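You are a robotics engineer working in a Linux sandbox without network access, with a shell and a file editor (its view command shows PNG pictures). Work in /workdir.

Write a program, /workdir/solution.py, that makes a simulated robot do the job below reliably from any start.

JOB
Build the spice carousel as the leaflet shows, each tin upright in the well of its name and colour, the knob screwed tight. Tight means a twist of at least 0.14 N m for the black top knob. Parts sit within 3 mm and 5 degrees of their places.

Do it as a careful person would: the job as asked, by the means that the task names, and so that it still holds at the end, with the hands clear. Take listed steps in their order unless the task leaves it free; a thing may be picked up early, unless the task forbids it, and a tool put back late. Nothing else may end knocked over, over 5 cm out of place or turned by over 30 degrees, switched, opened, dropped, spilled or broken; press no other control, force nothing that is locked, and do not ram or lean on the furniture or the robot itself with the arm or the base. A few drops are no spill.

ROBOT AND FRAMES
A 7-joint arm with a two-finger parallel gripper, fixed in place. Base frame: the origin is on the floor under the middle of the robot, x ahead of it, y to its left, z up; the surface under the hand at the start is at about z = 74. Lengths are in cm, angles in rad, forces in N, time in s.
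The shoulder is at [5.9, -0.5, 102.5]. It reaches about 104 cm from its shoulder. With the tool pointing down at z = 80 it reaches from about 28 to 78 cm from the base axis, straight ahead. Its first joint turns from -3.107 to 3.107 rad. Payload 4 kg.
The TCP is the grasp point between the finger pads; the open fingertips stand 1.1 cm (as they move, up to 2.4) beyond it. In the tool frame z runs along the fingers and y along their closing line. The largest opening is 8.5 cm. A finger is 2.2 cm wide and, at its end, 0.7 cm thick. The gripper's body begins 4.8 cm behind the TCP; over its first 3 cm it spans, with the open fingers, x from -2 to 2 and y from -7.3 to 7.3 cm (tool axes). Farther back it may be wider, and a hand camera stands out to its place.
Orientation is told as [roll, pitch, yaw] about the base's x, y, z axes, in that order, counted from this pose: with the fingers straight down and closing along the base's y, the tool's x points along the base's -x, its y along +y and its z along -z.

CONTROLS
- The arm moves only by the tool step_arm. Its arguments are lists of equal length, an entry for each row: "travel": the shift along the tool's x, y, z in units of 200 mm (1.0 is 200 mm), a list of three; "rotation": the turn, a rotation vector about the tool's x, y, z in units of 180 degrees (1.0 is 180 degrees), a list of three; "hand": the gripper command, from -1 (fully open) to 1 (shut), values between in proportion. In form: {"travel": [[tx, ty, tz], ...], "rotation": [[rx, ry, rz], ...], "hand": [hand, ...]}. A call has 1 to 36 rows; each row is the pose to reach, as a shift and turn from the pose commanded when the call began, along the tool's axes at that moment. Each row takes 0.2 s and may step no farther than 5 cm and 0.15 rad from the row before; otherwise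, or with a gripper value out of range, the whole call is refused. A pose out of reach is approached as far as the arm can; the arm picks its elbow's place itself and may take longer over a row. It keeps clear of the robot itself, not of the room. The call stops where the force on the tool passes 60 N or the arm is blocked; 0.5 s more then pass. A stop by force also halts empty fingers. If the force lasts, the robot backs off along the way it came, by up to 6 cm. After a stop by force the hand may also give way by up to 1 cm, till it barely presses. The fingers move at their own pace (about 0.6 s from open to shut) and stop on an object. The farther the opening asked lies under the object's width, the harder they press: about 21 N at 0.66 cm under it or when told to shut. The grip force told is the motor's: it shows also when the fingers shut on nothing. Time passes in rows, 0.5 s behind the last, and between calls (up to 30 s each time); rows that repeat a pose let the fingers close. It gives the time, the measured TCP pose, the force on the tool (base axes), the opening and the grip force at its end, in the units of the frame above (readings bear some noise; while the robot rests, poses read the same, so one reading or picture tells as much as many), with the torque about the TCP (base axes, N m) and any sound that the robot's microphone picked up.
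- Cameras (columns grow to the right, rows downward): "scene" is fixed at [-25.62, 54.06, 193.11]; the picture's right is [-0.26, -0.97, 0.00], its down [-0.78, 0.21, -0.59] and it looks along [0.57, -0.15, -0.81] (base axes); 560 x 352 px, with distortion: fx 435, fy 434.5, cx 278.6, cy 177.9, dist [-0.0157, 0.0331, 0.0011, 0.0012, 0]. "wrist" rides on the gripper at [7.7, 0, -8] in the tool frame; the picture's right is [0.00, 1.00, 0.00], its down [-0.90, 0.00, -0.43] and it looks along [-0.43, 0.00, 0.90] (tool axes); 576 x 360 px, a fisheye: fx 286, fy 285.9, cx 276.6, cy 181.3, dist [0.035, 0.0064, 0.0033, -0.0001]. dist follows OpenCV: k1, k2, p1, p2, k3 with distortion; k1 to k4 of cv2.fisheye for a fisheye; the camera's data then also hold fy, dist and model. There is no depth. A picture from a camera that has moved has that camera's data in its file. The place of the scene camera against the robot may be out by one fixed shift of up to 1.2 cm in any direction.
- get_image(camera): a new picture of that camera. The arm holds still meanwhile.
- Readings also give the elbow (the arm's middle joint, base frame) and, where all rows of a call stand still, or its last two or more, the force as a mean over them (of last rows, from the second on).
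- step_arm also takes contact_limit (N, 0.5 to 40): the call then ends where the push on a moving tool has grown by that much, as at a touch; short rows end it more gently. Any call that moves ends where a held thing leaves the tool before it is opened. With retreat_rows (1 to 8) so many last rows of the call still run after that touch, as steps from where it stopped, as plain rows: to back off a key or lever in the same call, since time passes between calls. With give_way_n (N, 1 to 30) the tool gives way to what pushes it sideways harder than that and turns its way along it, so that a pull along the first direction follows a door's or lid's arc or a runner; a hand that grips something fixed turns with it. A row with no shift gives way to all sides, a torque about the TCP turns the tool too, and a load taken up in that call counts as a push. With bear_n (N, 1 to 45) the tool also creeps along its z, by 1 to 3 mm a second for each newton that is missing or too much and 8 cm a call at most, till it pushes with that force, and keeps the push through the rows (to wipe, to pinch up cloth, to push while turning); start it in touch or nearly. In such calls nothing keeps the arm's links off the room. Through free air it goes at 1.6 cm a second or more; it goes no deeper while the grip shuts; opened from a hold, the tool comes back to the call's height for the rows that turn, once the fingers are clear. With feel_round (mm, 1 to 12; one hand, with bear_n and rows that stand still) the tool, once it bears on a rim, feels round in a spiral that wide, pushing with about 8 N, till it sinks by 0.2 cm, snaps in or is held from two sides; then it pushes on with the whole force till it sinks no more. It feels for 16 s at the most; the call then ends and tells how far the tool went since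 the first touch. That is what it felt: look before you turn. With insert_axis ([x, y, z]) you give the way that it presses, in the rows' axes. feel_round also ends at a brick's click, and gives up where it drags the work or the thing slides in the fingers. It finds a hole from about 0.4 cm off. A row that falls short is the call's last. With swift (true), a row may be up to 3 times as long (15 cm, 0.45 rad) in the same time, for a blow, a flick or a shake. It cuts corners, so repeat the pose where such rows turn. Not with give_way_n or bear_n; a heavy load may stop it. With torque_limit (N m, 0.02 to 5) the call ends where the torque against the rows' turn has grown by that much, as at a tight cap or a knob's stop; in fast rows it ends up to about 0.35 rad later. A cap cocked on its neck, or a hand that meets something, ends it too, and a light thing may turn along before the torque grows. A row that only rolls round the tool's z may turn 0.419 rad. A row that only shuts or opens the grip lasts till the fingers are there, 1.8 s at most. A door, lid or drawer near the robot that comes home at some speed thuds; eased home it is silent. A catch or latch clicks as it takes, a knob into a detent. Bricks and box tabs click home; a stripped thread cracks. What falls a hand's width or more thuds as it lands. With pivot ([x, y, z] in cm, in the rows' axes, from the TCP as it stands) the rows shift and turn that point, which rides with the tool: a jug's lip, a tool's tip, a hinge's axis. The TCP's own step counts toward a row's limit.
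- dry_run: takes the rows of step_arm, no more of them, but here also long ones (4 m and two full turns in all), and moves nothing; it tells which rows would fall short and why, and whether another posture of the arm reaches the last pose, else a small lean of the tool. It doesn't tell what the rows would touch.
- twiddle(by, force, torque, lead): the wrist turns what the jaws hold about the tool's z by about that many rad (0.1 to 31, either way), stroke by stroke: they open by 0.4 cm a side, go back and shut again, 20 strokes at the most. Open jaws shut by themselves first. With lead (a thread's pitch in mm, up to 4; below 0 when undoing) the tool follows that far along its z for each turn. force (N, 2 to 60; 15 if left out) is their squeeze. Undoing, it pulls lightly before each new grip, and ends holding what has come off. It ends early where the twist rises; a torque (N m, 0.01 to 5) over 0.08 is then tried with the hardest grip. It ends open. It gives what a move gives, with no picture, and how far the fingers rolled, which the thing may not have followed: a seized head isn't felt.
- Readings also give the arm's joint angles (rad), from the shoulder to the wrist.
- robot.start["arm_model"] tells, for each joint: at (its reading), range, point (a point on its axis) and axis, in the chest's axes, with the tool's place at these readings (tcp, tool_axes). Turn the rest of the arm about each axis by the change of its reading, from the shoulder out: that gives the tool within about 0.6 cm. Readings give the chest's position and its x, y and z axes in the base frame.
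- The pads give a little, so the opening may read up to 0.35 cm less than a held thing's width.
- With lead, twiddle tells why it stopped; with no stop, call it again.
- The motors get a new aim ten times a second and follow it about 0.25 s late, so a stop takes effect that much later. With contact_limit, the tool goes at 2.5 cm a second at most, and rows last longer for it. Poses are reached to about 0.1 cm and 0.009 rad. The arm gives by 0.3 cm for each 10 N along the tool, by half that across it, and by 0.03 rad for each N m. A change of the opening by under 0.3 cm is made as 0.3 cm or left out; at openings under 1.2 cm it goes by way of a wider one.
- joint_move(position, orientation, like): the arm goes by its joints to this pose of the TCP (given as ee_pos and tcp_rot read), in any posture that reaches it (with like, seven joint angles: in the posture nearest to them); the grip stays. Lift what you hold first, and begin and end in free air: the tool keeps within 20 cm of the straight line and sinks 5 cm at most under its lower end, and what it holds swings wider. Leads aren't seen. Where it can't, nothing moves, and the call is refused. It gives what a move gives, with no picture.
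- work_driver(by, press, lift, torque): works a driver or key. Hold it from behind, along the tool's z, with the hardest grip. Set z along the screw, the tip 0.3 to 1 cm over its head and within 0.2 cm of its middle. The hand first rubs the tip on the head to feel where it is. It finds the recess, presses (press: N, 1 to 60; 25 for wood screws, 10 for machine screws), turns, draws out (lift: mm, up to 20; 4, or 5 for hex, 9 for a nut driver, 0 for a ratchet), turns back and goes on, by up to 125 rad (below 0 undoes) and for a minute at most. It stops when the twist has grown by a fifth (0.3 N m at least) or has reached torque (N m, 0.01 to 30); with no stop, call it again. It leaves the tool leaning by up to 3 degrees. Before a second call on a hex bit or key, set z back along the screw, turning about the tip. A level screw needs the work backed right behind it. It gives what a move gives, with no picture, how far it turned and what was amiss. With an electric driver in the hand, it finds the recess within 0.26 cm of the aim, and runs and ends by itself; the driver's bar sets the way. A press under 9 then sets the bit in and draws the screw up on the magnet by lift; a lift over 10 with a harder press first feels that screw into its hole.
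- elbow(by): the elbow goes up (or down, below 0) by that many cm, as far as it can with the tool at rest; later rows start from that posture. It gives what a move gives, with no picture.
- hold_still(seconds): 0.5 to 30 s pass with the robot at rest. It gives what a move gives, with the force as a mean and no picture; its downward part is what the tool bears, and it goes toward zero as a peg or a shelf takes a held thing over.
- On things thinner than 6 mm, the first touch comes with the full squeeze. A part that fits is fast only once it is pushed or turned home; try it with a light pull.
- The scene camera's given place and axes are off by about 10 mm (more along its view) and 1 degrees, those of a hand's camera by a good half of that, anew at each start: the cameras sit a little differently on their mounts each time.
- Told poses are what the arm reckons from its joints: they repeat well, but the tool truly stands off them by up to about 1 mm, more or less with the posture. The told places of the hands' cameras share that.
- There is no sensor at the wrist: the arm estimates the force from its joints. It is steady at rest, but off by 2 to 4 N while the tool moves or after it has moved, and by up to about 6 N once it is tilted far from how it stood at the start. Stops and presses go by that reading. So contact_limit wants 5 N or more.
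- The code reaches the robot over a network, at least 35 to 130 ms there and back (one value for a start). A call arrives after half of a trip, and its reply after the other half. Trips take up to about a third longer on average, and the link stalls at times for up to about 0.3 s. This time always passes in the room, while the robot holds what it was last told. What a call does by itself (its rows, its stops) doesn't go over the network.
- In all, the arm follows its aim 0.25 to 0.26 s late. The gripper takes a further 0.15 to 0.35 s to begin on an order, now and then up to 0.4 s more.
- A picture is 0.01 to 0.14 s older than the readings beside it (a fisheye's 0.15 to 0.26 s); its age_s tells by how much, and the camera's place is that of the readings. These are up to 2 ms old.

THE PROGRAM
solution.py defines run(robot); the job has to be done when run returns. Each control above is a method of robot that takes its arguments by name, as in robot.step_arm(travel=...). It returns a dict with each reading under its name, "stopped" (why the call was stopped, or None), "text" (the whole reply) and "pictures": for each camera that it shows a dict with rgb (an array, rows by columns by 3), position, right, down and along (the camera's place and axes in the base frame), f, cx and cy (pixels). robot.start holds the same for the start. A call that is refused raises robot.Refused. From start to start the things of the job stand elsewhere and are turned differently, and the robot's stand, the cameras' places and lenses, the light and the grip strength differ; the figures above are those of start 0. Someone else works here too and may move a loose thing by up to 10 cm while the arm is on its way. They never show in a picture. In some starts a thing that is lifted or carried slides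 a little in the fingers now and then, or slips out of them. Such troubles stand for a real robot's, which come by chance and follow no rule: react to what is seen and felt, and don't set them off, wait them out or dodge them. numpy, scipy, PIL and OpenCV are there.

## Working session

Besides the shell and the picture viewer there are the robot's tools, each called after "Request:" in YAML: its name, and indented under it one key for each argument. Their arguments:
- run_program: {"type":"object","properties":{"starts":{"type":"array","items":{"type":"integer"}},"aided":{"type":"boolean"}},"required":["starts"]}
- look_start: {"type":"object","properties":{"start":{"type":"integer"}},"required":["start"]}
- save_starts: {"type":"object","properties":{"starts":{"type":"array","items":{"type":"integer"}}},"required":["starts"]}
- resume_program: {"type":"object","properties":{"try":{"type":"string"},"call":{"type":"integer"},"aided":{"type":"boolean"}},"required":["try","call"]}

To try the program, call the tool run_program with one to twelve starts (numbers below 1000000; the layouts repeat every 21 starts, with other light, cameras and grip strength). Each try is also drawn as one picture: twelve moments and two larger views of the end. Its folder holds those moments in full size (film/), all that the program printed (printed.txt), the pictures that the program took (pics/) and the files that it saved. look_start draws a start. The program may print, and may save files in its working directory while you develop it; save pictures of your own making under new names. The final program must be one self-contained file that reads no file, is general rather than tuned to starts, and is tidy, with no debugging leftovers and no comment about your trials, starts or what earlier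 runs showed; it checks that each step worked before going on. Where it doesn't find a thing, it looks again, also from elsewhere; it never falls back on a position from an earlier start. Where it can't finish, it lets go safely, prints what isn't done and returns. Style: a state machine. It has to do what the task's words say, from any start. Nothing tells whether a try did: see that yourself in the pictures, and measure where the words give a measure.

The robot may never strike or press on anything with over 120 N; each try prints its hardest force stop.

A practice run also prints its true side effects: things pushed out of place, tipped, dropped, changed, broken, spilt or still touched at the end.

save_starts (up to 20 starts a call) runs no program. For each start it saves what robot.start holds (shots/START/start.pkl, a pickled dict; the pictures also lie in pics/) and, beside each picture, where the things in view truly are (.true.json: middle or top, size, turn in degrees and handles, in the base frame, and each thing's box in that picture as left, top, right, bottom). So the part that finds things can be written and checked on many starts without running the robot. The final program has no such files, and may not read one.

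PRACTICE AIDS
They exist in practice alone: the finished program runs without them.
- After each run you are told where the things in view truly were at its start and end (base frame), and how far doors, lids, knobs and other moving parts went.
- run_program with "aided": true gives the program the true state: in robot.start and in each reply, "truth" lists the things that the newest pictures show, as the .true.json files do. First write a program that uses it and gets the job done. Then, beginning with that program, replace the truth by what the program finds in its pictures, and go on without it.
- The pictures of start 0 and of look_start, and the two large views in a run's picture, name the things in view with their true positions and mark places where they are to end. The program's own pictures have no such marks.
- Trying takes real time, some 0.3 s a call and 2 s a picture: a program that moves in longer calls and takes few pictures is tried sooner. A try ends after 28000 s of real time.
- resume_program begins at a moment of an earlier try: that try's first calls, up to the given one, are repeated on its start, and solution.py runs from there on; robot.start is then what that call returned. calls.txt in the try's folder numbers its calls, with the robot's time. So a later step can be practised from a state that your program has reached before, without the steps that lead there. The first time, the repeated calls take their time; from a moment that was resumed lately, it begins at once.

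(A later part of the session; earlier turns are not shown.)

```bash
cd /workdir && cat src/c_pic.py src/d_find.py
```

```text
# ---------------------------------------------------------------- pictures


def hand_boxes(opening):
    """The hand as boxes in tool axes, mirrored in y: lower and upper corners."""
    inner, tip = opening / 2, fingertip(opening)
    return np.array([
        [[-1.1, inner, tip - 3.8], [1.1, inner + 0.75, tip]],               # pad
        [[-0.8, inner, tip - 3.8], [0.8, inner + 1.3, tip - 0.8]],          # finger
        [[-1.9, max(inner - 1, 1.2), -4.8], [1.9, inner + 1.5, tip - 3.8]],  # inner link
        [[-1.4, inner, -6.0], [1.4, inner + 3.4, tip - 4.5]],               # outer link, in steps
        [[-1.4, inner, -6.0], [1.4, 4.8 + 0.6 * inner, -4.2]],
        [[-1.4, 0, -9.0], [1.4, 6.2 + 0.22 * inner, -5.8]],
        [[-2.0, 0, -10.3], [2.0, 4.2, -4.8]],                               # palm
        [[-3.0, 0, -10.3], [3.0, 3.3, -8.3]],
        [[-5.3, 0, -12.2], [-2.9, 1.6, -8.3]],                              # block on the back
        [[3.5, 0, -13.0], [7.0, 0.9, -10.0]],                               # bracket
        [[6.3, 0, -11.8], [9.4, 1.3, -8.3]],                                # camera
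        [[3.0, 0, -18.0], [7.7, 4.8, -13.7]],                               # housing on the wrist
    ])


class Picture:
    """A picture of the wrist camera. mount corrects the camera's told place and axes."""

    def __init__(self, data, mount):
        self.rgb = cv2.GaussianBlur(data["rgb"].astype(np.float32), (0, 0), 0.6)
        self.focal = np.array([data["f"], data["fy"]])
        self.middle = np.array([data["cx"], data["cy"]])
        self.distortion = np.array(data["dist"], float)
        self.told_place = np.array(data["position"], float)
        self.told_axes = Rotation.from_matrix(
            np.array([data["right"], data["down"], data["along"]]).T).as_matrix()
        self.remount(mount)
        rows, columns = np.indices(self.rgb.shape[:2])
        in_lens = np.hypot(columns - self.middle[0], rows - self.middle[1]) < 315
        self.veil = np.where(in_lens, 0, np.inf).astype(np.float32)    # what lies lower is hidden

    def remount(self, mount):
        self.place = self.told_place + self.told_axes @ mount[:3]
        self.axes = self.told_axes @ Rotation.from_rotvec(mount[3:]).as_matrix()

    def hide(self, points):
        """Leaves out of account what lies behind a convex body, but not its own top."""
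        hull = cv2.convexHull(self.pixels(points).astype(np.int32))
        shadow = cv2.fillConvexPoly(np.zeros_like(self.veil), hull, points[:, 2].max() - 0.6)
        self.veil = np.maximum(self.veil, shadow)

    def without(self, bodies):
        """A copy in which these bodies hide what is behind them as well."""
        other = copy(self)
        for points in bodies:
            other.hide(points)
        return other

    def hide_fingers(self, opening):
        s, c = np.sin(CAMERA_TILT), np.cos(CAMERA_TILT)
        tool = self.told_axes @ np.array([[0, -c, -s], [1, 0, 0], [0, -s, c]]).T
        tcp = self.told_place - tool @ CAMERA_PLACE
        shares = np.indices((4, 4, 4)).reshape(3, -1).T / 3
        for low, high in hand_boxes(opening)[:7]:
            for side in (1, -1):
                points = (low - 0.1 + (high - low + 0.2) * shares) * [1, side, 1]
                self.hide(tcp + points @ tool.T)

    def pixels(self, points):
        local = (points - self.place) @ self.axes
        off_axis = np.hypot(local[..., 0], local[..., 1]) + 1e-9
        angle = np.arctan2(off_axis, local[..., 2])
        bent = angle * np.polyval(np.append(self.distortion[::-1], 1), np.minimum(angle, 1.6) ** 2)
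        return local[..., :2] * (bent / off_axis)[..., None] * self.focal + self.middle

    def sample(self, pixels, heights):
        """The colours at a 2-D array of pixels, and whether what is so high is in sight there."""
        pixels = pixels.astype(np.float32)
        rgb = cv2.remap(self.rgb, pixels, None, cv2.INTER_CUBIC, borderMode=cv2.BORDER_REPLICATE)
        veil = cv2.remap(self.veil, pixels, None, cv2.INTER_NEAREST, borderValue=np.inf)
        return np.maximum(rgb, 0), heights > veil

    def colours(self, points):
        return self.sample(self.pixels(points), points[..., 2])

    def contrast(self, points):
        """How much the colour changes (up to 1) across the outline of a convex body, summed over
        what shows of it; and the length of that, in pixels."""
        corners = cv2.convexHull(self.pixels(points).astype(np.float32))[:, 0]
        sides = np.roll(corners, -1, axis=0) - corners
        lengths = np.hypot(*sides.T)
        line = corners + np.linspace(0.05, 0.95, 10)[:, None, None] * sides
        across = sides[:, ::-1] * [1, -1] / lengths[:, None]
        (inner, seen), (outer, _) = (self.sample(line + side * across, points[:, 2].mean())
                                     for side in (-1, 1))
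        change = np.linalg.norm(np.log((inner + 25) / (outer + 25)), axis=2)
        return np.sum(change / (change + 0.1) * seen * lengths) / 10, np.sum(seen * lengths) / 10

    def pixel_size(self, point):
        """What a pixel spans at a point; close by, the chamfers of the parts set the limit instead."""
        return max(np.linalg.norm(point - self.place) / self.focal[0], 0.06)

    def edge_rays(self, circle, span):
        """Rays, in the camera's axes, through the strongest edge within span of a circle.
        Also gives the number of places at which an edge was due."""
        turns = np.linspace(0, 2 * np.pi, int(24 + 12 * circle.radius), endpoint=False)
        outward, sight = heading(turns) @ circle.axes.T, self.place - circle.centre
        over = sight @ circle.axes[:, 2]
        outward = outward[circle.side * (outward @ sight - circle.radius) / over > -0.02]
        if len(outward) < 4:
            return np.zeros((0, 3)), 0
        step = self.pixel_size(circle.centre) / 2
        count = int(span / step) + 3
        radii = circle.radius + step * np.arange(-count, count + 1)
        rgb, seen = self.colours(circle.centre + outward[:, None] * radii[None, :, None])
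        slope = np.linalg.norm(rgb[:, 2:] - rgb[:, :-2], axis=2)
        peak = slope[:, 1:-1].argmax(1) + 1
        before, top, after = (slope[np.arange(len(peak)), peak + k] for k in (-1, 0, 1))
        found = seen.all(1) & (top > 5) & (top > before) & (top > after)
        shift = 0.5 * (after - before) / np.maximum(2 * top - before - after, 1e-6)
        points = circle.centre + outward * (radii[peak + 1] + shift * step)[:, None]
        return (points[found] - self.place) @ self.axes, int(seen.all(1).sum())

    def misses(self, rays, circle):
        """By how many pixels the rays pass outside the circle."""
        rays, eye = rays @ self.axes.T @ circle.axes, (self.place - circle.centre) @ circle.axes
        off = eye[:2] - rays[:, :2] * (eye[2] / rays[:, 2:])
        return (np.hypot(*off.T) - circle.radius) / self.pixel_size(circle.centre)


@dataclass
class Circle:
    centre: np.ndarray
    radius: float
    side: int
    axes: np.ndarray = field(default_factory=lambda: np.eye(3))


def well_centres(x, y, spin, z):
    return np.array([x, y, z]) + WELL_CIRCLE * heading(spin - np.arange(6) * np.pi / 3)


def foot_outline(pose):
    return [Circle(at_height(pose, FOOT_TOP), FOOT_RADIUS, FAR_SIDE)]


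def part_outline(kind, base, axes=np.eye(3)):
    """The edges of a part. A turntable's first well lies along the first of the axes."""
    def circle(radius, height, side, offset=np.zeros(3)):
        return Circle(base + axes @ (offset + height * UP), radius, side, axes)

    wells = well_centres(0, 0, 0, 0) if kind == "turntable" else ()
    return ([circle(*edge) for edge in SHAPES[kind].edges]
            + [circle(WELL_RADIUS, PLATE_HEIGHT, NEAR_SIDE, well) for well in wells]
            + [circle(WELL_RADIUS - 0.06, WELL_FLOOR, FAR_SIDE, well) for well in wells])


def turntable_outline(pose, base=TABLE):
    return part_outline("turntable", at_height(pose, base), about_z(pose[2]))


@dataclass
class Fit:
    pose: np.ndarray
    agreeing: int       # edges found on the outline
    due: int            # edges that should have shown

    @property
    def share(self):
        return self.agreeing / max(self.due, 15)


def fit_outline(pictures, outline, start, spans=(0.35, 0.15), firmness=1.0):
    """Moves outline(pose) onto the edges in the pictures; firmness holds it to the start."""
    fit = Fit(np.array(start, float), 0, 0)
    for span in spans:
        edges = [(picture, k, *picture.edge_rays(circle, span))
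                 for picture in pictures for k, circle in enumerate(outline(fit.pose))]
        due = sum(edge[3] for edge in edges)
        if sum(len(edge[2]) for edge in edges) < 8:
            return Fit(np.array(start, float), 0, due)

        def misses(trial):
            circles = outline(trial)
            return np.concatenate([(trial - start) * firmness] + [
                picture.misses(rays, circles[k]) for picture, k, rays, _ in edges if len(rays)])

        best = least_squares(misses, fit.pose, loss="cauchy", f_scale=0.6, max_nfev=25)
        fit = Fit(best.x, int(np.sum(np.abs(best.fun[len(start):]) < 1)), due)
    return fit


def best_fit(pictures, outline, starts, **options):
    """The best fit from several starts; the first of them is given a slight lead."""
    fits = [fit_outline(pictures, outline, np.array(start, float), **options) for start in starts]
    return max(fits, key=lambda fit: fit.share + 0.06 * (fit is fits[0]))


def descend(cost, start, steps):
    """The values near a start at which a cost is least, and that cost."""
    simplex = np.vstack([np.zeros(len(steps)), np.diag(steps)]) + start
    best = minimize(cost, start, method="Nelder-Mead",
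                    options={"initial_simplex": simplex, "xatol": 0.02, "fatol": 0.01})
    return best.x, best.fun


def starts_round(pose, slack):
    """A pose of x, y and a turn, and four others beside it."""
    return [pose, *(pose + slack * heading(np.arange(4) * np.pi / 2))]


def steepness(picture, point):
    sight = picture.place - point
    return sight[..., 2] / np.linalg.norm(sight, axis=-1)


def steepest(pictures, point, count):
    return sorted(pictures, key=lambda picture: -steepness(picture, point))[:count]


class Plan:
    """A level grid round a point, onto which pictures are laid."""

    def __init__(self, centre, half, pitch):
        self.pitch = pitch
        ticks = pitch * np.arange(-int(half / pitch), int(half / pitch) + 1)
        self.xy = np.stack(np.meshgrid(centre[0] + ticks, centre[1] + ticks, indexing="ij"), -1)

    def at(self, z):
        return np.dstack([self.xy, np.full(self.xy.shape[:2], z)])

    def lay(self, picture, z):
        return picture.colours(self.at(z))

    def grain(self, pictures, z):
        """The edges at a height, as cosine and sine of twice their direction, each up to 1.
        It is a mean over the pictures, in which steep views count most."""
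        total, weights = np.zeros((2, *self.xy.shape[:2]), np.float32), 1e-5
        for picture in pictures:
            rgb, seen = self.lay(picture, z)
            rgb = cv2.GaussianBlur(np.log(rgb + 25), (0, 0), 0.8)
            dx, dy = np.gradient(rgb, axis=(0, 1))
            energy = (dx * dx + dy * dy).sum(2) + 0.025 ** 2
            weight = seen * steepness(picture, self.at(z)) ** 12
            total += weight / energy * [(dy * dy - dx * dx).sum(2), -2 * (dx * dy).sum(2)]
            weights += weight
        return total / weights

    def likeness(self, grain, corners):
        """For each cell: how well the edges follow a closed line with these corners round it."""
        sides = np.roll(corners, -1, axis=0) - corners
        lengths, twice = np.hypot(*sides.T), 2 * bearing(sides.T)
        points = corners + np.linspace(0, 1, 50)[:, None, None] * sides
        size = int(np.abs(corners).max() / self.pitch) + 3
        ticks = self.pitch * (np.arange(-size, size + 2) - 0.5)
        score = 0
        for image, wave in zip(grain, (np.cos(twice), np.sin(twice))):
            weights = np.tile(wave * lengths / lengths.sum() / 50, 50)
            kernel = np.histogram2d(*points.reshape(-1, 2).T, ticks, weights=weights)[0]
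            score += cv2.filter2D(image, -1, cv2.GaussianBlur(kernel, (0, 0), 0.65),
                                  borderType=cv2.BORDER_CONSTANT)
        return score

    def roundness(self, pictures, z, radius):
        circle = radius * heading(np.linspace(0, 2 * np.pi, 72, endpoint=False))[:, :2]
        return self.likeness(self.grain(pictures, z), circle)

    def cell(self, xy):
        return tuple(np.round((xy - self.xy[0, 0]) / self.pitch).astype(int))

    def peaks(self, score, least, spacing):
        """Local maxima of a score, the best first, as (xy, score)."""
        highest = ndimage.maximum_filter(score, 2 * int(spacing / self.pitch) + 1)
        cells = np.argwhere((score == highest) & (score > least))
        return sorted(((self.xy[i, j], float(score[i, j])) for i, j in cells), key=lambda p: -p[1])


# ---------------------------------------------------------------- finding things


def patch(picture, centre, inner, outer):
    """The median colour of a level ring-shaped patch, or None if much of it is hidden."""
    outward = heading(np.linspace(0, 2 * np.pi, 24, endpoint=False))
    rgb, seen = picture.colours(centre + outward * np.linspace(inner, outer, 4)[:, None, None])
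    return np.median(rgb[seen], axis=0) if seen.mean() > 0.6 else None


def tint(rgb):
    """Red and blue against green, and brightness, all as logarithms."""
    red, green, blue = np.moveaxis(np.log(rgb + 12), -1, 0)
    return np.stack([red - green, blue - green, (red + green + blue) / 3], -1)


def find_feet(picture, near, within):
    """Discs with the size and the colour of the marble foot, the best first: (xy, roundness)."""
    plan = Plan(near, within + 10, 0.2)
    discs = plan.peaks(plan.roundness([picture], FOOT_TOP, FOOT_RADIUS + 0.15), 0.62, 4)
    return [(xy, roundness) for xy, roundness in discs if apart(xy, near) < within and tint_gap(
        face_tint([picture], at_height(xy, FOOT_TOP), (2, 7), (9, 16)), "foot") < 0.25]


def find_well_patterns(picture, near, within, base=TABLE, filled=False):
    """Poses, the best first, at which six wells and a rim show. The spin is open to 60 degrees."""
    plan = Plan(near, within + 10, 0.15)
    heights = (1.2, WELL_FLOOR + SHAPES["tin"].height) if filled else (1.2,)
    wells = np.max([plan.roundness([picture], base + z, WELL_RADIUS) for z in heights], axis=0)
    wells = ndimage.maximum_filter(wells, 2)
    rim = plan.roundness([picture], base + PLATE_HEIGHT, PLATE_RADIUS)
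    spins = np.radians(np.arange(0, 60, 2))
    scores = np.array([sum(np.roll(wells, -np.round(step[:2] / plan.pitch).astype(int), (0, 1))
                           for step in well_centres(0, 0, spin, 0)) for spin in spins])
    best = spins[scores.argmax(0)]
    return [np.append(xy, best[plan.cell(xy)])
            for xy, _ in plan.peaks((scores.max(0) + 2 * rim) / 8, 0.3, 8) if apart(xy, near) < within]


def calibrate(pictures, foot, mount):
    """From views of different yaw and a guess at the camera's mount, fits that mount, the foot's
    place, four small corrections of radii and the poses of the two turntables."""
    def outlines(values):
        circles = foot_outline(values[6:8])
        for pose in values[12:].reshape(-1, 3):
            circles += turntable_outline(pose)
        for k, circle in enumerate(circles):
            group = 8 if k == 0 else 9 if circle.radius > 8 else 10 if circle.side == NEAR_SIDE else 11
            circle.radius += 0.12 * np.tanh(values[group])
        return circles

    def remount(values):
        for picture in pictures:
            picture.remount(values[:6])
        return np.append((values[:6] - mount) / [1, 1, 1, 0.02, 0.02, 0.02], 2 * values[8:12])

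    pictures[-1].remount(mount)
    turntables = find_well_patterns(pictures[-1], foot, 40)[:2]
    fit = Fit(np.concatenate([mount, foot, np.zeros(4), *turntables]), 0, 0)
    if len(turntables) < 2:
        return fit
    remount(fit.pose)
    landmarks = []
    for picture in pictures:
        sightings = [(6, FOOT_TOP, xy) for xy, _ in find_feet(picture, foot, 8)[:1]]
        for k, pose in enumerate(turntables):
            sightings += [(12 + 3 * k, TABLE + PLATE_HEIGHT, found)
                          for found in find_well_patterns(picture, pose, 7)[:1]]
        landmarks += [(picture, k, z, picture.pixels(at_height(xy, z))) for k, z, xy in sightings]

    def landmark_misses(trial):
        return np.concatenate([remount(trial), (trial - fit.pose) * 0.01] + [
            picture.pixels(at_height(trial[k:], z)) - pixel for picture, k, z, pixel in landmarks])

    def edge_misses(trial):
        prior, circles = remount(trial), outlines(trial)
        return np.concatenate([prior] + [
            picture.misses(rays, circles[k]) for picture, k, rays, _ in edges if len(rays)])

    fit.pose = least_squares(landmark_misses, fit.pose, loss="soft_l1").x
    for span in (0.45, 0.25, 0.15):
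        remount(fit.pose)
        edges = [(picture, k, *picture.edge_rays(circle, span))
                 for picture in pictures for k, circle in enumerate(outlines(fit.pose))]
        best = least_squares(edge_misses, fit.pose, loss="cauchy", f_scale=0.6, x_scale="jac",
                             max_nfev=12)
        fit = Fit(best.x, int(np.sum(np.abs(best.fun[10:]) < 1)), sum(edge[3] for edge in edges))
    return fit


def bench_tint(picture, xy, inner=3.5, outer=9.0):
    """The tint of the wood round a place, or None if too little of it shows."""
    outward = heading(np.linspace(0, 2 * np.pi, 32, endpoint=False))
    rgb, seen = picture.colours(at_height(xy, TABLE)
                                + outward * np.linspace(inner, outer, 8)[:, None, None])
    tints = tint(rgb[seen])
    wood = tints[(np.abs(tints[:, 0] - 0.33) < 0.28) & (np.abs(tints[:, 1] + 0.5) < 0.4)]
    return np.median(wood, axis=0) if len(wood) > 20 else None


def face_tint(pictures, centre, face, bench=(3.5, 9.0)):
    """The tint of a level face against the bench, from the steep view with the least glare."""
    seen = []
    for picture in steepest(pictures, centre, 6):
        colour, wood = patch(picture, centre, *face), bench_tint(picture, centre, *bench)
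        if colour is not None and wood is not None and (not seen or steepness(picture, centre) > 0.85):
            seen.append((colour.sum(), tint(colour) - wood))
    return min(seen[:3], key=lambda view: view[0])[1] if seen else np.full(3, 9.0)


def tint_gap(seen, name, brightness=0.6):
    return float(np.linalg.norm((seen - TINTS[name]) * [1, 1, brightness]))


def well_gaps(pictures, pose, name, base=TABLE):
    """How ill the wells' colours suit this turntable, with each of them taken for its first.
    A well shows its colour on its floor or on the lid of its tin."""
    tints = [[face_tint(pictures, centre + z * UP, (0.6, 1.3), (9, 16)) for z in (0, 5.5)]
             for centre in well_centres(*pose, base + WELL_FLOOR)]
    gaps = np.array([[min(1, *(tint_gap(seen, spice, 0.2) for seen in well)) for spice in WELLS[name]]
                     for well in tints])
    return np.array([np.trace(np.roll(gaps, -first, axis=0)) / 6 for first in range(6)])


def match_wells(pictures, pose, name, base=TABLE):
    """How ill the colours suit this turntable at best, and its spin counted to its first well."""
    gaps = well_gaps(pictures, pose, name, base)
    return gaps.min(), wrap(pose[2] - gaps.argmin() * np.pi / 3)


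def round_edges(pictures, centre, radius, within):
    """Places round a point, at its height, where the views agree on a circle: (xy, roundness)."""
    plan = Plan(centre, within + radius + 1, 0.125)
    peaks = plan.peaks(plan.roundness(pictures, centre[2], radius), 0.35, 1.5)
    return [peak for peak in peaks if apart(peak[0], centre) < within]


def lying_shapes(pictures, kind, centre, within):
    """Places round a point, at its height, where the views agree on the outline of a part that
    lies on its side: (xy, likeness, the direction from its base to its top)."""
    half = np.array(PROFILES[kind]) - [SHAPES[kind].height / 2, 0]
    corners = np.vstack([half, half[::-1] * [1, -1]])
    plan = Plan(centre, within + 4, 0.2)
    grain = plan.grain(pictures, centre[2])
    angles = np.radians(np.arange(0, 360, 6))
    scores = np.array([plan.likeness(grain, corners @ about_z(a)[:2, :2].T) for a in angles])
    best = angles[scores.argmax(0)]
    return [(xy, score, best[plan.cell(xy)]) for xy, score in plan.peaks(scores.max(0), 0.28, 1.5)
            if apart(xy, centre) < within]


def flank(picture, part, heights):
    """The tints on the side of a part that faces the camera, by height and round it."""
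    axis = part.axes[:, 2]
    facing = np.cross(axis, np.cross(picture.place - part.middle, axis))
    outward = Rotation.from_rotvec(np.outer(np.linspace(-0.9, 0.9, 9), axis)).apply(facing)
    return tint(picture.colours(part.place + np.reshape(heights, (-1, 1, 1)) * axis
                                + part.shape.radius * outward / np.linalg.norm(facing))[0])


def resemblance(pictures, part):
    """How well the pictures show a part just so: its outline and what tells its ends apart."""
    outward = heading(np.linspace(0, 2 * np.pi, 24, endpoint=False))
    points = part.place + np.vstack([z * UP + r * outward for z, r in PROFILES[part.kind]]) @ part.axes.T
    contrast, length = np.sum([picture.contrast(points) for picture in pictures], axis=0)
    marks = []
    for picture in pictures:
        if part.kind == "tin":      # the seam of the lid is narrow, and the lower third is plain
            levels = np.median(flank(picture, part, (4.05, 4.42, 4.8, 0.6, 1.0, 1.4)), axis=1)
            seam, plain = np.linalg.norm(np.diff(levels.reshape(2, 3, 3), 2, axis=1), axis=(1, 2))
            marks.append((seam - plain) / (seam + plain + 0.2))
        elif part.kind == "collar":     # its sheen runs along it
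            shade = flank(picture, part, (0.4, 1.0, 1.6))[..., 2]
            along, around = shade.std(0).mean(), shade.std(1).mean()
            marks.append((around - along) / (around + along + 0.05))
    return contrast / max(length, 100) + (0.2 * (np.mean(marks) - 0.5) if marks else 0)


def lettered(pictures, lid):
    """Whether the top of a tin shows its name, as its lid does and its bottom does not."""
    plan = Plan(lid, 1.0, 0.1)
    views = [plan.lay(picture, lid[2]) for picture in steepest(pictures, lid, 3)]
    ranges = [np.ptp(tint(rgb), axis=(0, 1)).max() for rgb, seen in views if seen.all()]
    print("  lettered", np.round(ranges, 2))  # DEV
    return max(ranges, default=1) > 0.15


def bare_wood(pictures, plan, foot):
    """For each cell of a plan: in what share of the steep views it has the colour of the bench."""
    total, weights = np.zeros(plan.xy.shape[:2], np.float32), 1e-3
    for picture in pictures:
        rgb, seen = plan.lay(picture, TABLE)
        wood = bench_tint(picture, foot, 9, 25)
        if wood is not None:
            weight = seen * steepness(picture, plan.at(TABLE)) ** 6
            total += weight * (np.linalg.norm((tint(rgb) - wood)[..., :2], axis=2) < 0.18)
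            weights += weight
    return total / weights


def leaflet_face(pose, across, rise):
    """Points on the leaflet. Across runs from -0.5 to 0.5 along its lower edge, rise from 0 to 1."""
    shares = np.stack(np.broadcast_arrays(across, rise, rise), -1)
    return at_height(pose, TABLE) + shares * LEAFLET_SIZE @ about_z(pose[2]).T


def find_leaflet(pictures, foot, along):
    """The middle and direction of the leaflet's lower edge, with wood before it and none behind."""
    plan = Plan(foot, 70, 0.5)
    wood = bare_wood(pictures, plan, foot)
    offsets = Plan((0, 0), LEAFLET_SIZE[0] / 2 + 6, plan.pitch).xy
    best, pose = 0.3, None
    for angle in along + np.radians(np.arange(-40, 41, 2)):
        u, v = np.moveaxis(offsets @ about_z(angle)[:2, :2], -1, 0)
        beside = np.abs(u) - LEAFLET_SIZE[0] / 2
        behind, before = np.abs(v - 1.5) < 1.2, np.abs(v + 1.5) < 1.2
        sheet, front, ends = behind & (beside < 0), before & (beside < 0), behind & (np.abs(beside - 3) < 2)
        kernel = 0.7 * front / front.sum() + 0.3 * ends / ends.sum() - sheet / sheet.sum()
        score = cv2.filter2D(wood, -1, kernel, borderType=cv2.BORDER_CONSTANT)
        u, v = np.moveaxis((plan.xy - foot[:2]) @ about_z(angle)[:2, :2], -1, 0)
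        score[(np.abs(u) > 30) | (v < 8) | (v > 50)] = 0
        cell = np.unravel_index(score.argmax(), score.shape)
        if score[cell] > best:
            best, pose = score[cell], np.append(plan.xy[cell], angle)
    print("  leaflet", best, pose)  # DEV
    return pose


def fit_leaflet(pictures, start):
    """Moves the leaflet's lower edge and its sides onto the change from paper to wood."""
    line = np.linspace(0.02, 0.98, 40)
    band = np.linspace(0.1, 1.0, 6)[:, None] / LEAFLET_SIZE[0]

    def rim(pose, out):
        front = leaflet_face(pose, line - 0.5, -np.minimum(out, 0))
        front -= np.maximum(out, 0)[..., None] * LEAFLET_SIZE[0] * heading(pose[2] + np.pi / 2)
        return np.hstack([front, *(leaflet_face(pose, side * (0.5 + out), 0.3 * line[::2]) for side in (1, -1))])

    def mismatch(pose):
        points, total = np.vstack([rim(pose, band), rim(pose, -band)]), 0.0
        for picture in pictures:
            rgb, seen = picture.colours(points)
            warmth = np.clip(tint(rgb) @ [1, -1, 0], 0, 0.8) * seen.all(0) * steepness(picture, points[0]) ** 4
            total += warmth[6:].sum() - warmth[:6].sum()
        return total

    return descend(mismatch, start, (0.4, 0.4, 0.02))[0]
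```

```bash
cd /workdir && cat src/e_bench.py
```

```text
# ---------------------------------------------------------------- what stands where

BENCH_REACH = 66.0      # how far from the foot parts are looked for


def cylinder(radius, height):
    """Points all over the top and the side of a cylinder that stands on the origin."""
    rings = ([(radius, z) for z in np.linspace(0, height, int(height / 1.5) + 2)]
             + [(r, height) for r in np.arange(radius - 1.2, 0, -1.2)])
    return np.vstack([z * UP + r * heading(np.linspace(0, 2 * np.pi, int(8 + 8 * r)))
                      for r, z in rings])


@dataclass(eq=False)
class Part:
    name: str
    place: np.ndarray = None    # the middle of its base; None while that is not known
    axes: np.ndarray = field(default_factory=lambda: np.eye(3))     # z runs from base to top
    fitted: bool = False

    @classmethod
    def lying(cls, name, x, y, angle):
        """The part on its side on the bench, with its middle at x and y and its top toward angle."""
        shape = SHAPES[KINDS[name]]
        return cls(name, np.array([x, y, TABLE + shape.radius]) - shape.height / 2 * heading(angle),
                   about_z(angle) @ about_y(np.pi / 2))

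    @classmethod
    def upended(cls, name, x, y, z=TABLE):
        return cls(name, np.array([x, y, z + SHAPES[KINDS[name]].height]), about_y(np.pi))

    @property
    def kind(self):
        return KINDS[self.name]

    @property
    def shape(self):
        return SHAPES[self.kind]

    @property
    def width(self):
        return PLATE_RADIUS if self.kind == "turntable" else self.shape.radius

    @property
    def spin(self):
        return bearing(self.axes[:, 0])

    @property
    def upright(self):
        return self.axes[2, 2] > 0.99

    @property
    def middle(self):
        return self.place + self.axes[:, 2] * self.shape.height / 2

    @property
    def lowest(self):
        axis = self.axes[:, 2]
        return self.middle[2] - self.width * np.hypot(*axis[:2]) - self.shape.height * abs(axis[2]) / 2

    def put(self, like):
        self.place, self.axes = like.place, like.axes

    def moved(self, shift):
        """A copy, shifted by x and y and turned about the vertical through its middle."""
        turn = about_z(shift[2])
        place = self.middle + at_height(shift, 0) + turn @ (self.place - self.middle)
        return replace(self, place=place, axes=turn @ self.axes)

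    def outline(self):
        return part_outline(self.kind, self.place, self.axes)

    def bodies(self, margin=0.0):
        """Points on the cylinders that make up the part."""
        sizes = [(self.shape.radius, self.shape.height)]
        sizes += [(PLATE_RADIUS, PLATE_HEIGHT)] * (self.kind == "turntable")
        return [self.place + cylinder(radius + margin, height) @ self.axes.T for radius, height in sizes]

    def distance(self, points):
        """How far points lie outside the cylinder that holds the whole part."""
        local = (points - self.middle) @ self.axes
        return np.hypot(np.maximum(np.hypot(local[..., 0], local[..., 1]) - self.width, 0),
                        np.maximum(np.abs(local[..., 2]) - self.shape.height / 2, 0))


@dataclass
class Sighting:
    part: Part
    sureness: float
    tint: np.ndarray

    def suits(self, name):
        """Over 0 if this may well be the part of that name. Brightness tells little of a sheen."""
        matt = self.part.upright and self.part.kind != "sleeve"
        return self.sureness - 0.3 - max(tint_gap(self.tint, name, 0.6 if matt else 0.3), 0.1)


def settle(pictures, part):
    """The part, moved a little so that it most resembles the pictures, and how well it does."""
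    shift, cost = descend(lambda trial: -resemblance(pictures, part.moved(trial)),
                          np.zeros(3), (0.3, 0.3, 0.1))
    return part.moved(shift), -cost


class Bench:
    """All that is known of the parts and of what is in the hand's way."""

    def __init__(self):
        self.parts = {name: Part(name) for name in KINDS}
        self.foot = None
        self.leaflet = None     # the middle of its lower edge, and its direction along the bench
        self.plan = None        # a grid on the bench, laid when the first survey is done
        self.margins = None     # for each cell: how far it is to the bench's edge or a strange thing
        self.refuted = []       # parts in poses that a close look did not bear out

    def known(self, without=None):
        """The parts whose places are known, but for the one of this name."""
        return [part for part in self.parts.values() if part.place is not None and part.name != without]

    def pending(self):
        """The parts that the leaflet's first unfinished step still lacks."""
        steps = ([self.parts[name] for name in step if not self.parts[name].fitted] for step in STEPS)
        return next((parts for parts in steps if parts), [])

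    def locate_leaflet(self, pictures, along):
        pose = find_leaflet(pictures, self.foot, along)
        if pose is None:
            raise Trouble("the leaflet is not in sight")
        self.leaflet = fit_leaflet(pictures, pose)

    def map_out(self, pictures):
        """Notes where the bench is bare but for the kit: only there can a part turn up or be put."""
        plan = self.plan = Plan(self.foot, BENCH_REACH + 6, 0.5)
        bare = ndimage.maximum_filter(bare_wood(pictures, plan, self.foot), 3) > 0.25
        bare |= np.linalg.norm(plan.at(TABLE) - self.foot, axis=2) < FOOT_RADIUS + 2
        for part in self.known():
            bare |= part.distance(plan.at(part.middle[2])) < 2
        self.margins = plan.pitch * ndimage.distance_transform_edt(bare)

    def bodies(self, without=None):
        return [self.foot + cylinder(FOOT_RADIUS + 0.1, FOOT_TOP - TABLE),
                *(body for part in self.known(without) for body in part.bodies())]

    def solid(self, without=None):
        """Points on everything that the hand has to keep clear of."""
        post = self.foot + cylinder(POST_RADIUS, POST_TOP - TABLE)
        face = leaflet_face(self.leaflet, np.linspace(-0.5, 0.5, 30)[:, None], np.linspace(0, 1, 20))
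        sides = leaflet_face(self.leaflet, [[-0.503], [0.503]], np.linspace(0, 1, 60)).reshape(-1, 3)
        below = [sides[::3] - share * (sides[::3, 2:] - TABLE) * UP for share in np.linspace(0.1, 1, 10)]
        return np.vstack([face.reshape(-1, 3), sides, *below, post, *self.bodies(without)])

    def free_radius(self, xy, without=None):
        """How far it is from a place to the nearest thing, or to the wall behind the leaflet."""
        gaps = [part.distance(at_height(xy, part.middle[2])) for part in self.known(without)]
        u, v, _ = (at_height(xy, 0) - at_height(self.leaflet, 0)) @ about_z(self.leaflet[2])
        return min(apart(xy, self.foot) - FOOT_RADIUS, *gaps, LEAFLET_SIZE[1] + 4 - v,
                   np.hypot(max(abs(u) - LEAFLET_SIZE[0] / 2, 0), min(v, 0)))

    # ---- the carousel

    def goal(self, part):
        """The part as it is to end."""
        place = at_height(self.foot, SEATS.get(part.name, 0))
        for name, spices in WELLS.items():
            if part.name in spices:
                wells = well_centres(*self.foot[:2], self.parts[name].spin, SEATS[name] + WELL_FLOOR)
                place = wells[spices.index(part.name)]
        return replace(part, place=place, axes=np.eye(3), fitted=True)

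    def top_tier(self):
        """The uppermost turntable on the post, if any, and the tins that stand in it."""
        table = next((self.parts[name] for name in ("dark", "pale") if self.parts[name].fitted), None)
        return table, [self.parts[name] for name in (WELLS[table.name] if table else ())
                       if self.parts[name].fitted]

    def carousel_pose(self):
        """The place of the post, and the spin of the top tier."""
        table, _ = self.top_tier()
        return np.array([*self.foot[:2], table.spin if table else 0.0])

    def move_carousel(self, pose):
        self.foot = at_height(pose, TABLE)
        table, _ = self.top_tier()
        if table:
            table.axes = about_z(pose[2])
        for part in self.parts.values():
            if part.fitted:
                part.place = self.goal(part).place

    def fit_carousel(self, pictures):
        """Fits the carousel's pose to the edges of the foot, or of the top tier and its tins."""
        table, tins = self.top_tier()
        pose = self.carousel_pose()
        if table is None:
            return best_fit(pictures, foot_outline, starts_round(pose, 0.5))

        def outline(trial):
            wells = dict(zip(WELLS[table.name], well_centres(*trial, table.place[2] + WELL_FLOOR)))
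            return (turntable_outline(trial, table.place[2])
                    + [part_outline("tin", wells[tin.name])[0] for tin in tins])

        fitted = [body for part in self.known() if part.fitted and part.place[2] > table.place[2]
                  for body in part.bodies(0.2)]
        pictures = [picture.without(fitted) for picture in pictures]
        fit = best_fit(pictures, outline, [pose, pose + 0.1 * UP, pose - 0.1 * UP])
        return fit if fit.share > 0.5 else best_fit(pictures, outline, starts_round(fit.pose, 0.5))

    # ---- finding things again

    def find_turntable(self, pictures, name, near, within):
        """The pose of this turntable, with its base at the height of near, or None."""
        views = steepest(pictures, near, 3)
        for pose in find_well_patterns(views[0], near, within, near[2], self.parts[name].fitted):
            gap, spin = match_wells(views, pose, name, near[2])
            if gap < 0.4:
                return np.array([*pose[:2], spin])
        return None

    def locate_carousel(self, pictures):
        table, _ = self.top_tier()
        if table:
            pose = self.find_turntable(pictures, table.name, table.place, 13)
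        else:
            pose = next((xy for picture in steepest(pictures, self.foot, 3)
                         for xy, _ in find_feet(picture, self.foot, 13)), None)
        if pose is None:
            raise Trouble("the carousel is not in sight")
        self.move_carousel(pose)
        self.move_carousel(self.fit_carousel(steepest(pictures, self.foot, 3)).pose)
        for tin in self.top_tier()[1]:
            lid, floor = (max([0] + [score for _, score in round_edges(pictures, tin.place + z * UP, 2, 0.6)])
                          for z in (tin.shape.height, 0.5))
            print("  well", tin.name, round(lid, 2), round(floor, 2))  # DEV
            if floor > lid + 0.15:
                tin.place, tin.fitted = None, False

    def locate_turntable(self, pictures, table):
        """Finds a turntable that is not known to be fitted: on the bench, or on the post after all."""
        places = [] if table.place is None else [(at_height(table.place, TABLE), 13)]
        places += [(self.goal(table).place, 1)] if table in self.pending() else []
        places += [(at_height(picture.place, TABLE), 20) for picture in pictures]
        table.place = None
        for near, within in places:
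            pose = self.find_turntable(pictures, table.name, near, within)
            if pose is not None and (near[2] > TABLE or apart(pose, self.foot) > FOOT_RADIUS):
                table.place, table.axes = at_height(pose, near[2]), about_z(pose[2])
                table.fitted = bool(near[2] > TABLE)
                return

    def floors(self, part):
        """Level places besides the bench on which a dropped part may stand: middle and radius."""
        top, _ = self.top_tier()
        tables = [table for table in self.known() if table.kind == "turntable" and not table.fitted]
        floors = [] if top else [(at_height(self.foot, FOOT_TOP), FOOT_RADIUS)]
        for table in tables + ([top] if top else []):
            floors.append((table.place + PLATE_HEIGHT * UP, PLATE_RADIUS))
            floors += [(well, 0.9) for well in well_centres(*table.place[:2], table.spin,
                                                            table.place[2] + WELL_FLOOR)]
        return floors + ([(self.goal(part).place, 0.8)] if part in self.pending() else [])

    def standing(self, pictures, part, floor, within):
        """Sightings of parts like this one that stand on a floor."""
        shape = part.shape
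        radius, height, _ = shape.edges[0]
        return [Sighting(Part(part.name, at_height(xy, floor[2])), roundness,
                         face_tint(pictures, at_height(xy, floor[2] + shape.height), shape.face))
                for xy, roundness in round_edges(pictures, floor + height * UP, radius, within)[:40]]

    def refutations(self, part):
        """How often such a part was looked at in vain in about this pose."""
        return sum(old.kind == part.kind and np.linalg.norm(old.middle - part.middle) < 1.5
                   and old.axes[:, 2] @ part.axes[:, 2] > 0.8 for old in self.refuted)

    def attitude(self, pictures, part, xy, angle, standing):
        """The likeliest way in which a part rests at a place on the bench, and its resemblance."""
        turns = np.arange(0, 2 * np.pi, np.pi if part.shape.height > 4 else np.pi / 4)
        trials = [Part.lying(part.name, *(xy + shift * heading(angle)[:2]), angle + turn)
                  for turn in turns for shift in (-0.5, 0.5)]
        trials += [seen.part for seen in standing if apart(seen.part.place, xy) < 3]
        trials += [Part.upended(part.name, *xy)] if part.kind == "knob" else []
        return max((settle(pictures, trial) for trial in trials),
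                   key=lambda settled: settled[1] - 0.1 * self.refutations(settled[0]))

    def fallen(self, pictures, parts, standing):
        """Sightings of parts like these that have fallen over, where no standing one fits better."""
        sightings, part, shape = [], parts[0], parts[0].shape
        for xy, _, angle in lying_shapes(pictures, part.kind, self.foot + shape.radius * UP, BENCH_REACH):
            views = steepest(pictures, at_height(xy, TABLE), 3)
            colour = face_tint(views, at_height(xy, TABLE + 1.8 * shape.radius), shape.face)
            if (min(tint_gap(colour, other.name, 0.3) for other in parts) > 0.7
                    or not self.vacant(Part(part.name, at_height(xy, TABLE)))):
                continue
            seen, likeness = self.attitude(views, part, xy, angle, standing)
            plain = at_height(seen.place + seen.axes[:, 2], 2 * seen.middle[2] - TABLE)
            sightings.append(Sighting(seen, likeness - 0.15, face_tint(views, plain, (0.1, 0.6))))
            if len(sightings) == 30:
                break
        return [sighting for sighting in sightings if not sighting.part.upright]

    def vacant(self, part):
        """Whether no known thing takes up the room that this part would need."""
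        if self.plan and not self.margins[self.plan.cell(part.middle[:2])]:
            return False
        if part.lowest < TABLE + 0.3:
            return self.free_radius(part.middle) > part.shape.radius - 0.5
        return all(other.distance(part.middle) > part.shape.radius - 0.5 for other in self.known()
                   if other.kind != "turntable" and other.middle[2] > part.lowest)

    def assign(self, parts, sightings):
        """Gives each of these parts of one kind the sighting that suits it best, if any does."""
        costs = np.zeros((len(parts), len(sightings) + len(parts)))
        for column, sighting in enumerate(sightings):
            trust = 0.5 ** self.refutations(sighting.part)
            costs[:, column] = [-trust * sighting.suits(part.name) for part in parts]
        for part, column in zip(parts, linear_sum_assignment(costs)[1]):
            part.put(sightings[column].part if column < len(sightings) else Part(part.name))

    def search(self, pictures, parts):
        """Seeks lost parts of one kind all over the bench. Once the work has begun, they may also
        have fallen over or have come down on other parts."""
        part, views = parts[0], [picture.without(self.bodies()) for picture in pictures]
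        sightings = self.standing(views, part, self.foot, BENCH_REACH)
        if self.plan:
            fallen = self.fallen(views, parts, sightings) if part.kind in PROFILES else []
            sightings = fallen + [seen for seen in sightings if all(
                apart(seen.part.middle, other.part.middle) > 1.5 for other in fallen)]
            sightings += [seen for floor in self.floors(part) for seen in self.standing(views, part, *floor)]
        self.assign(parts, [sighting for sighting in sightings if self.vacant(sighting.part)])
        for tin in parts if self.plan and part.kind == "tin" else ():
            if tin.place is not None and tin.upright and not lettered(views, tin.place + tin.shape.height * UP):
                tin.put(Part.upended(tin.name, *tin.place))

    def locate(self, pictures, doubts):
        """Finds the small loose parts: where they stood, or else wherever they may be."""
        loose = [part for part in self.parts.values() if not part.fitted and part.kind != "turntable"]
        for part in loose:
            if part.place is not None:
                troubled = part.lowest < TABLE + 0.3 and any(apart(part.place, at) < 2 for at in doubts)
                stays = part.upright and not troubled
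                self.assign([part], self.standing(pictures, part, part.place, 1.0) if stays else [])
        for kind in SHAPES:
            lost = [part for part in loose if part.kind == kind and part.place is None]
            if lost:
                self.search(pictures, lost)
        for part in self.pending():
            if part.place is not None and part.kind != "knob":
                part.fitted = bool(np.linalg.norm(part.place - self.goal(part).place) < 0.5)
```

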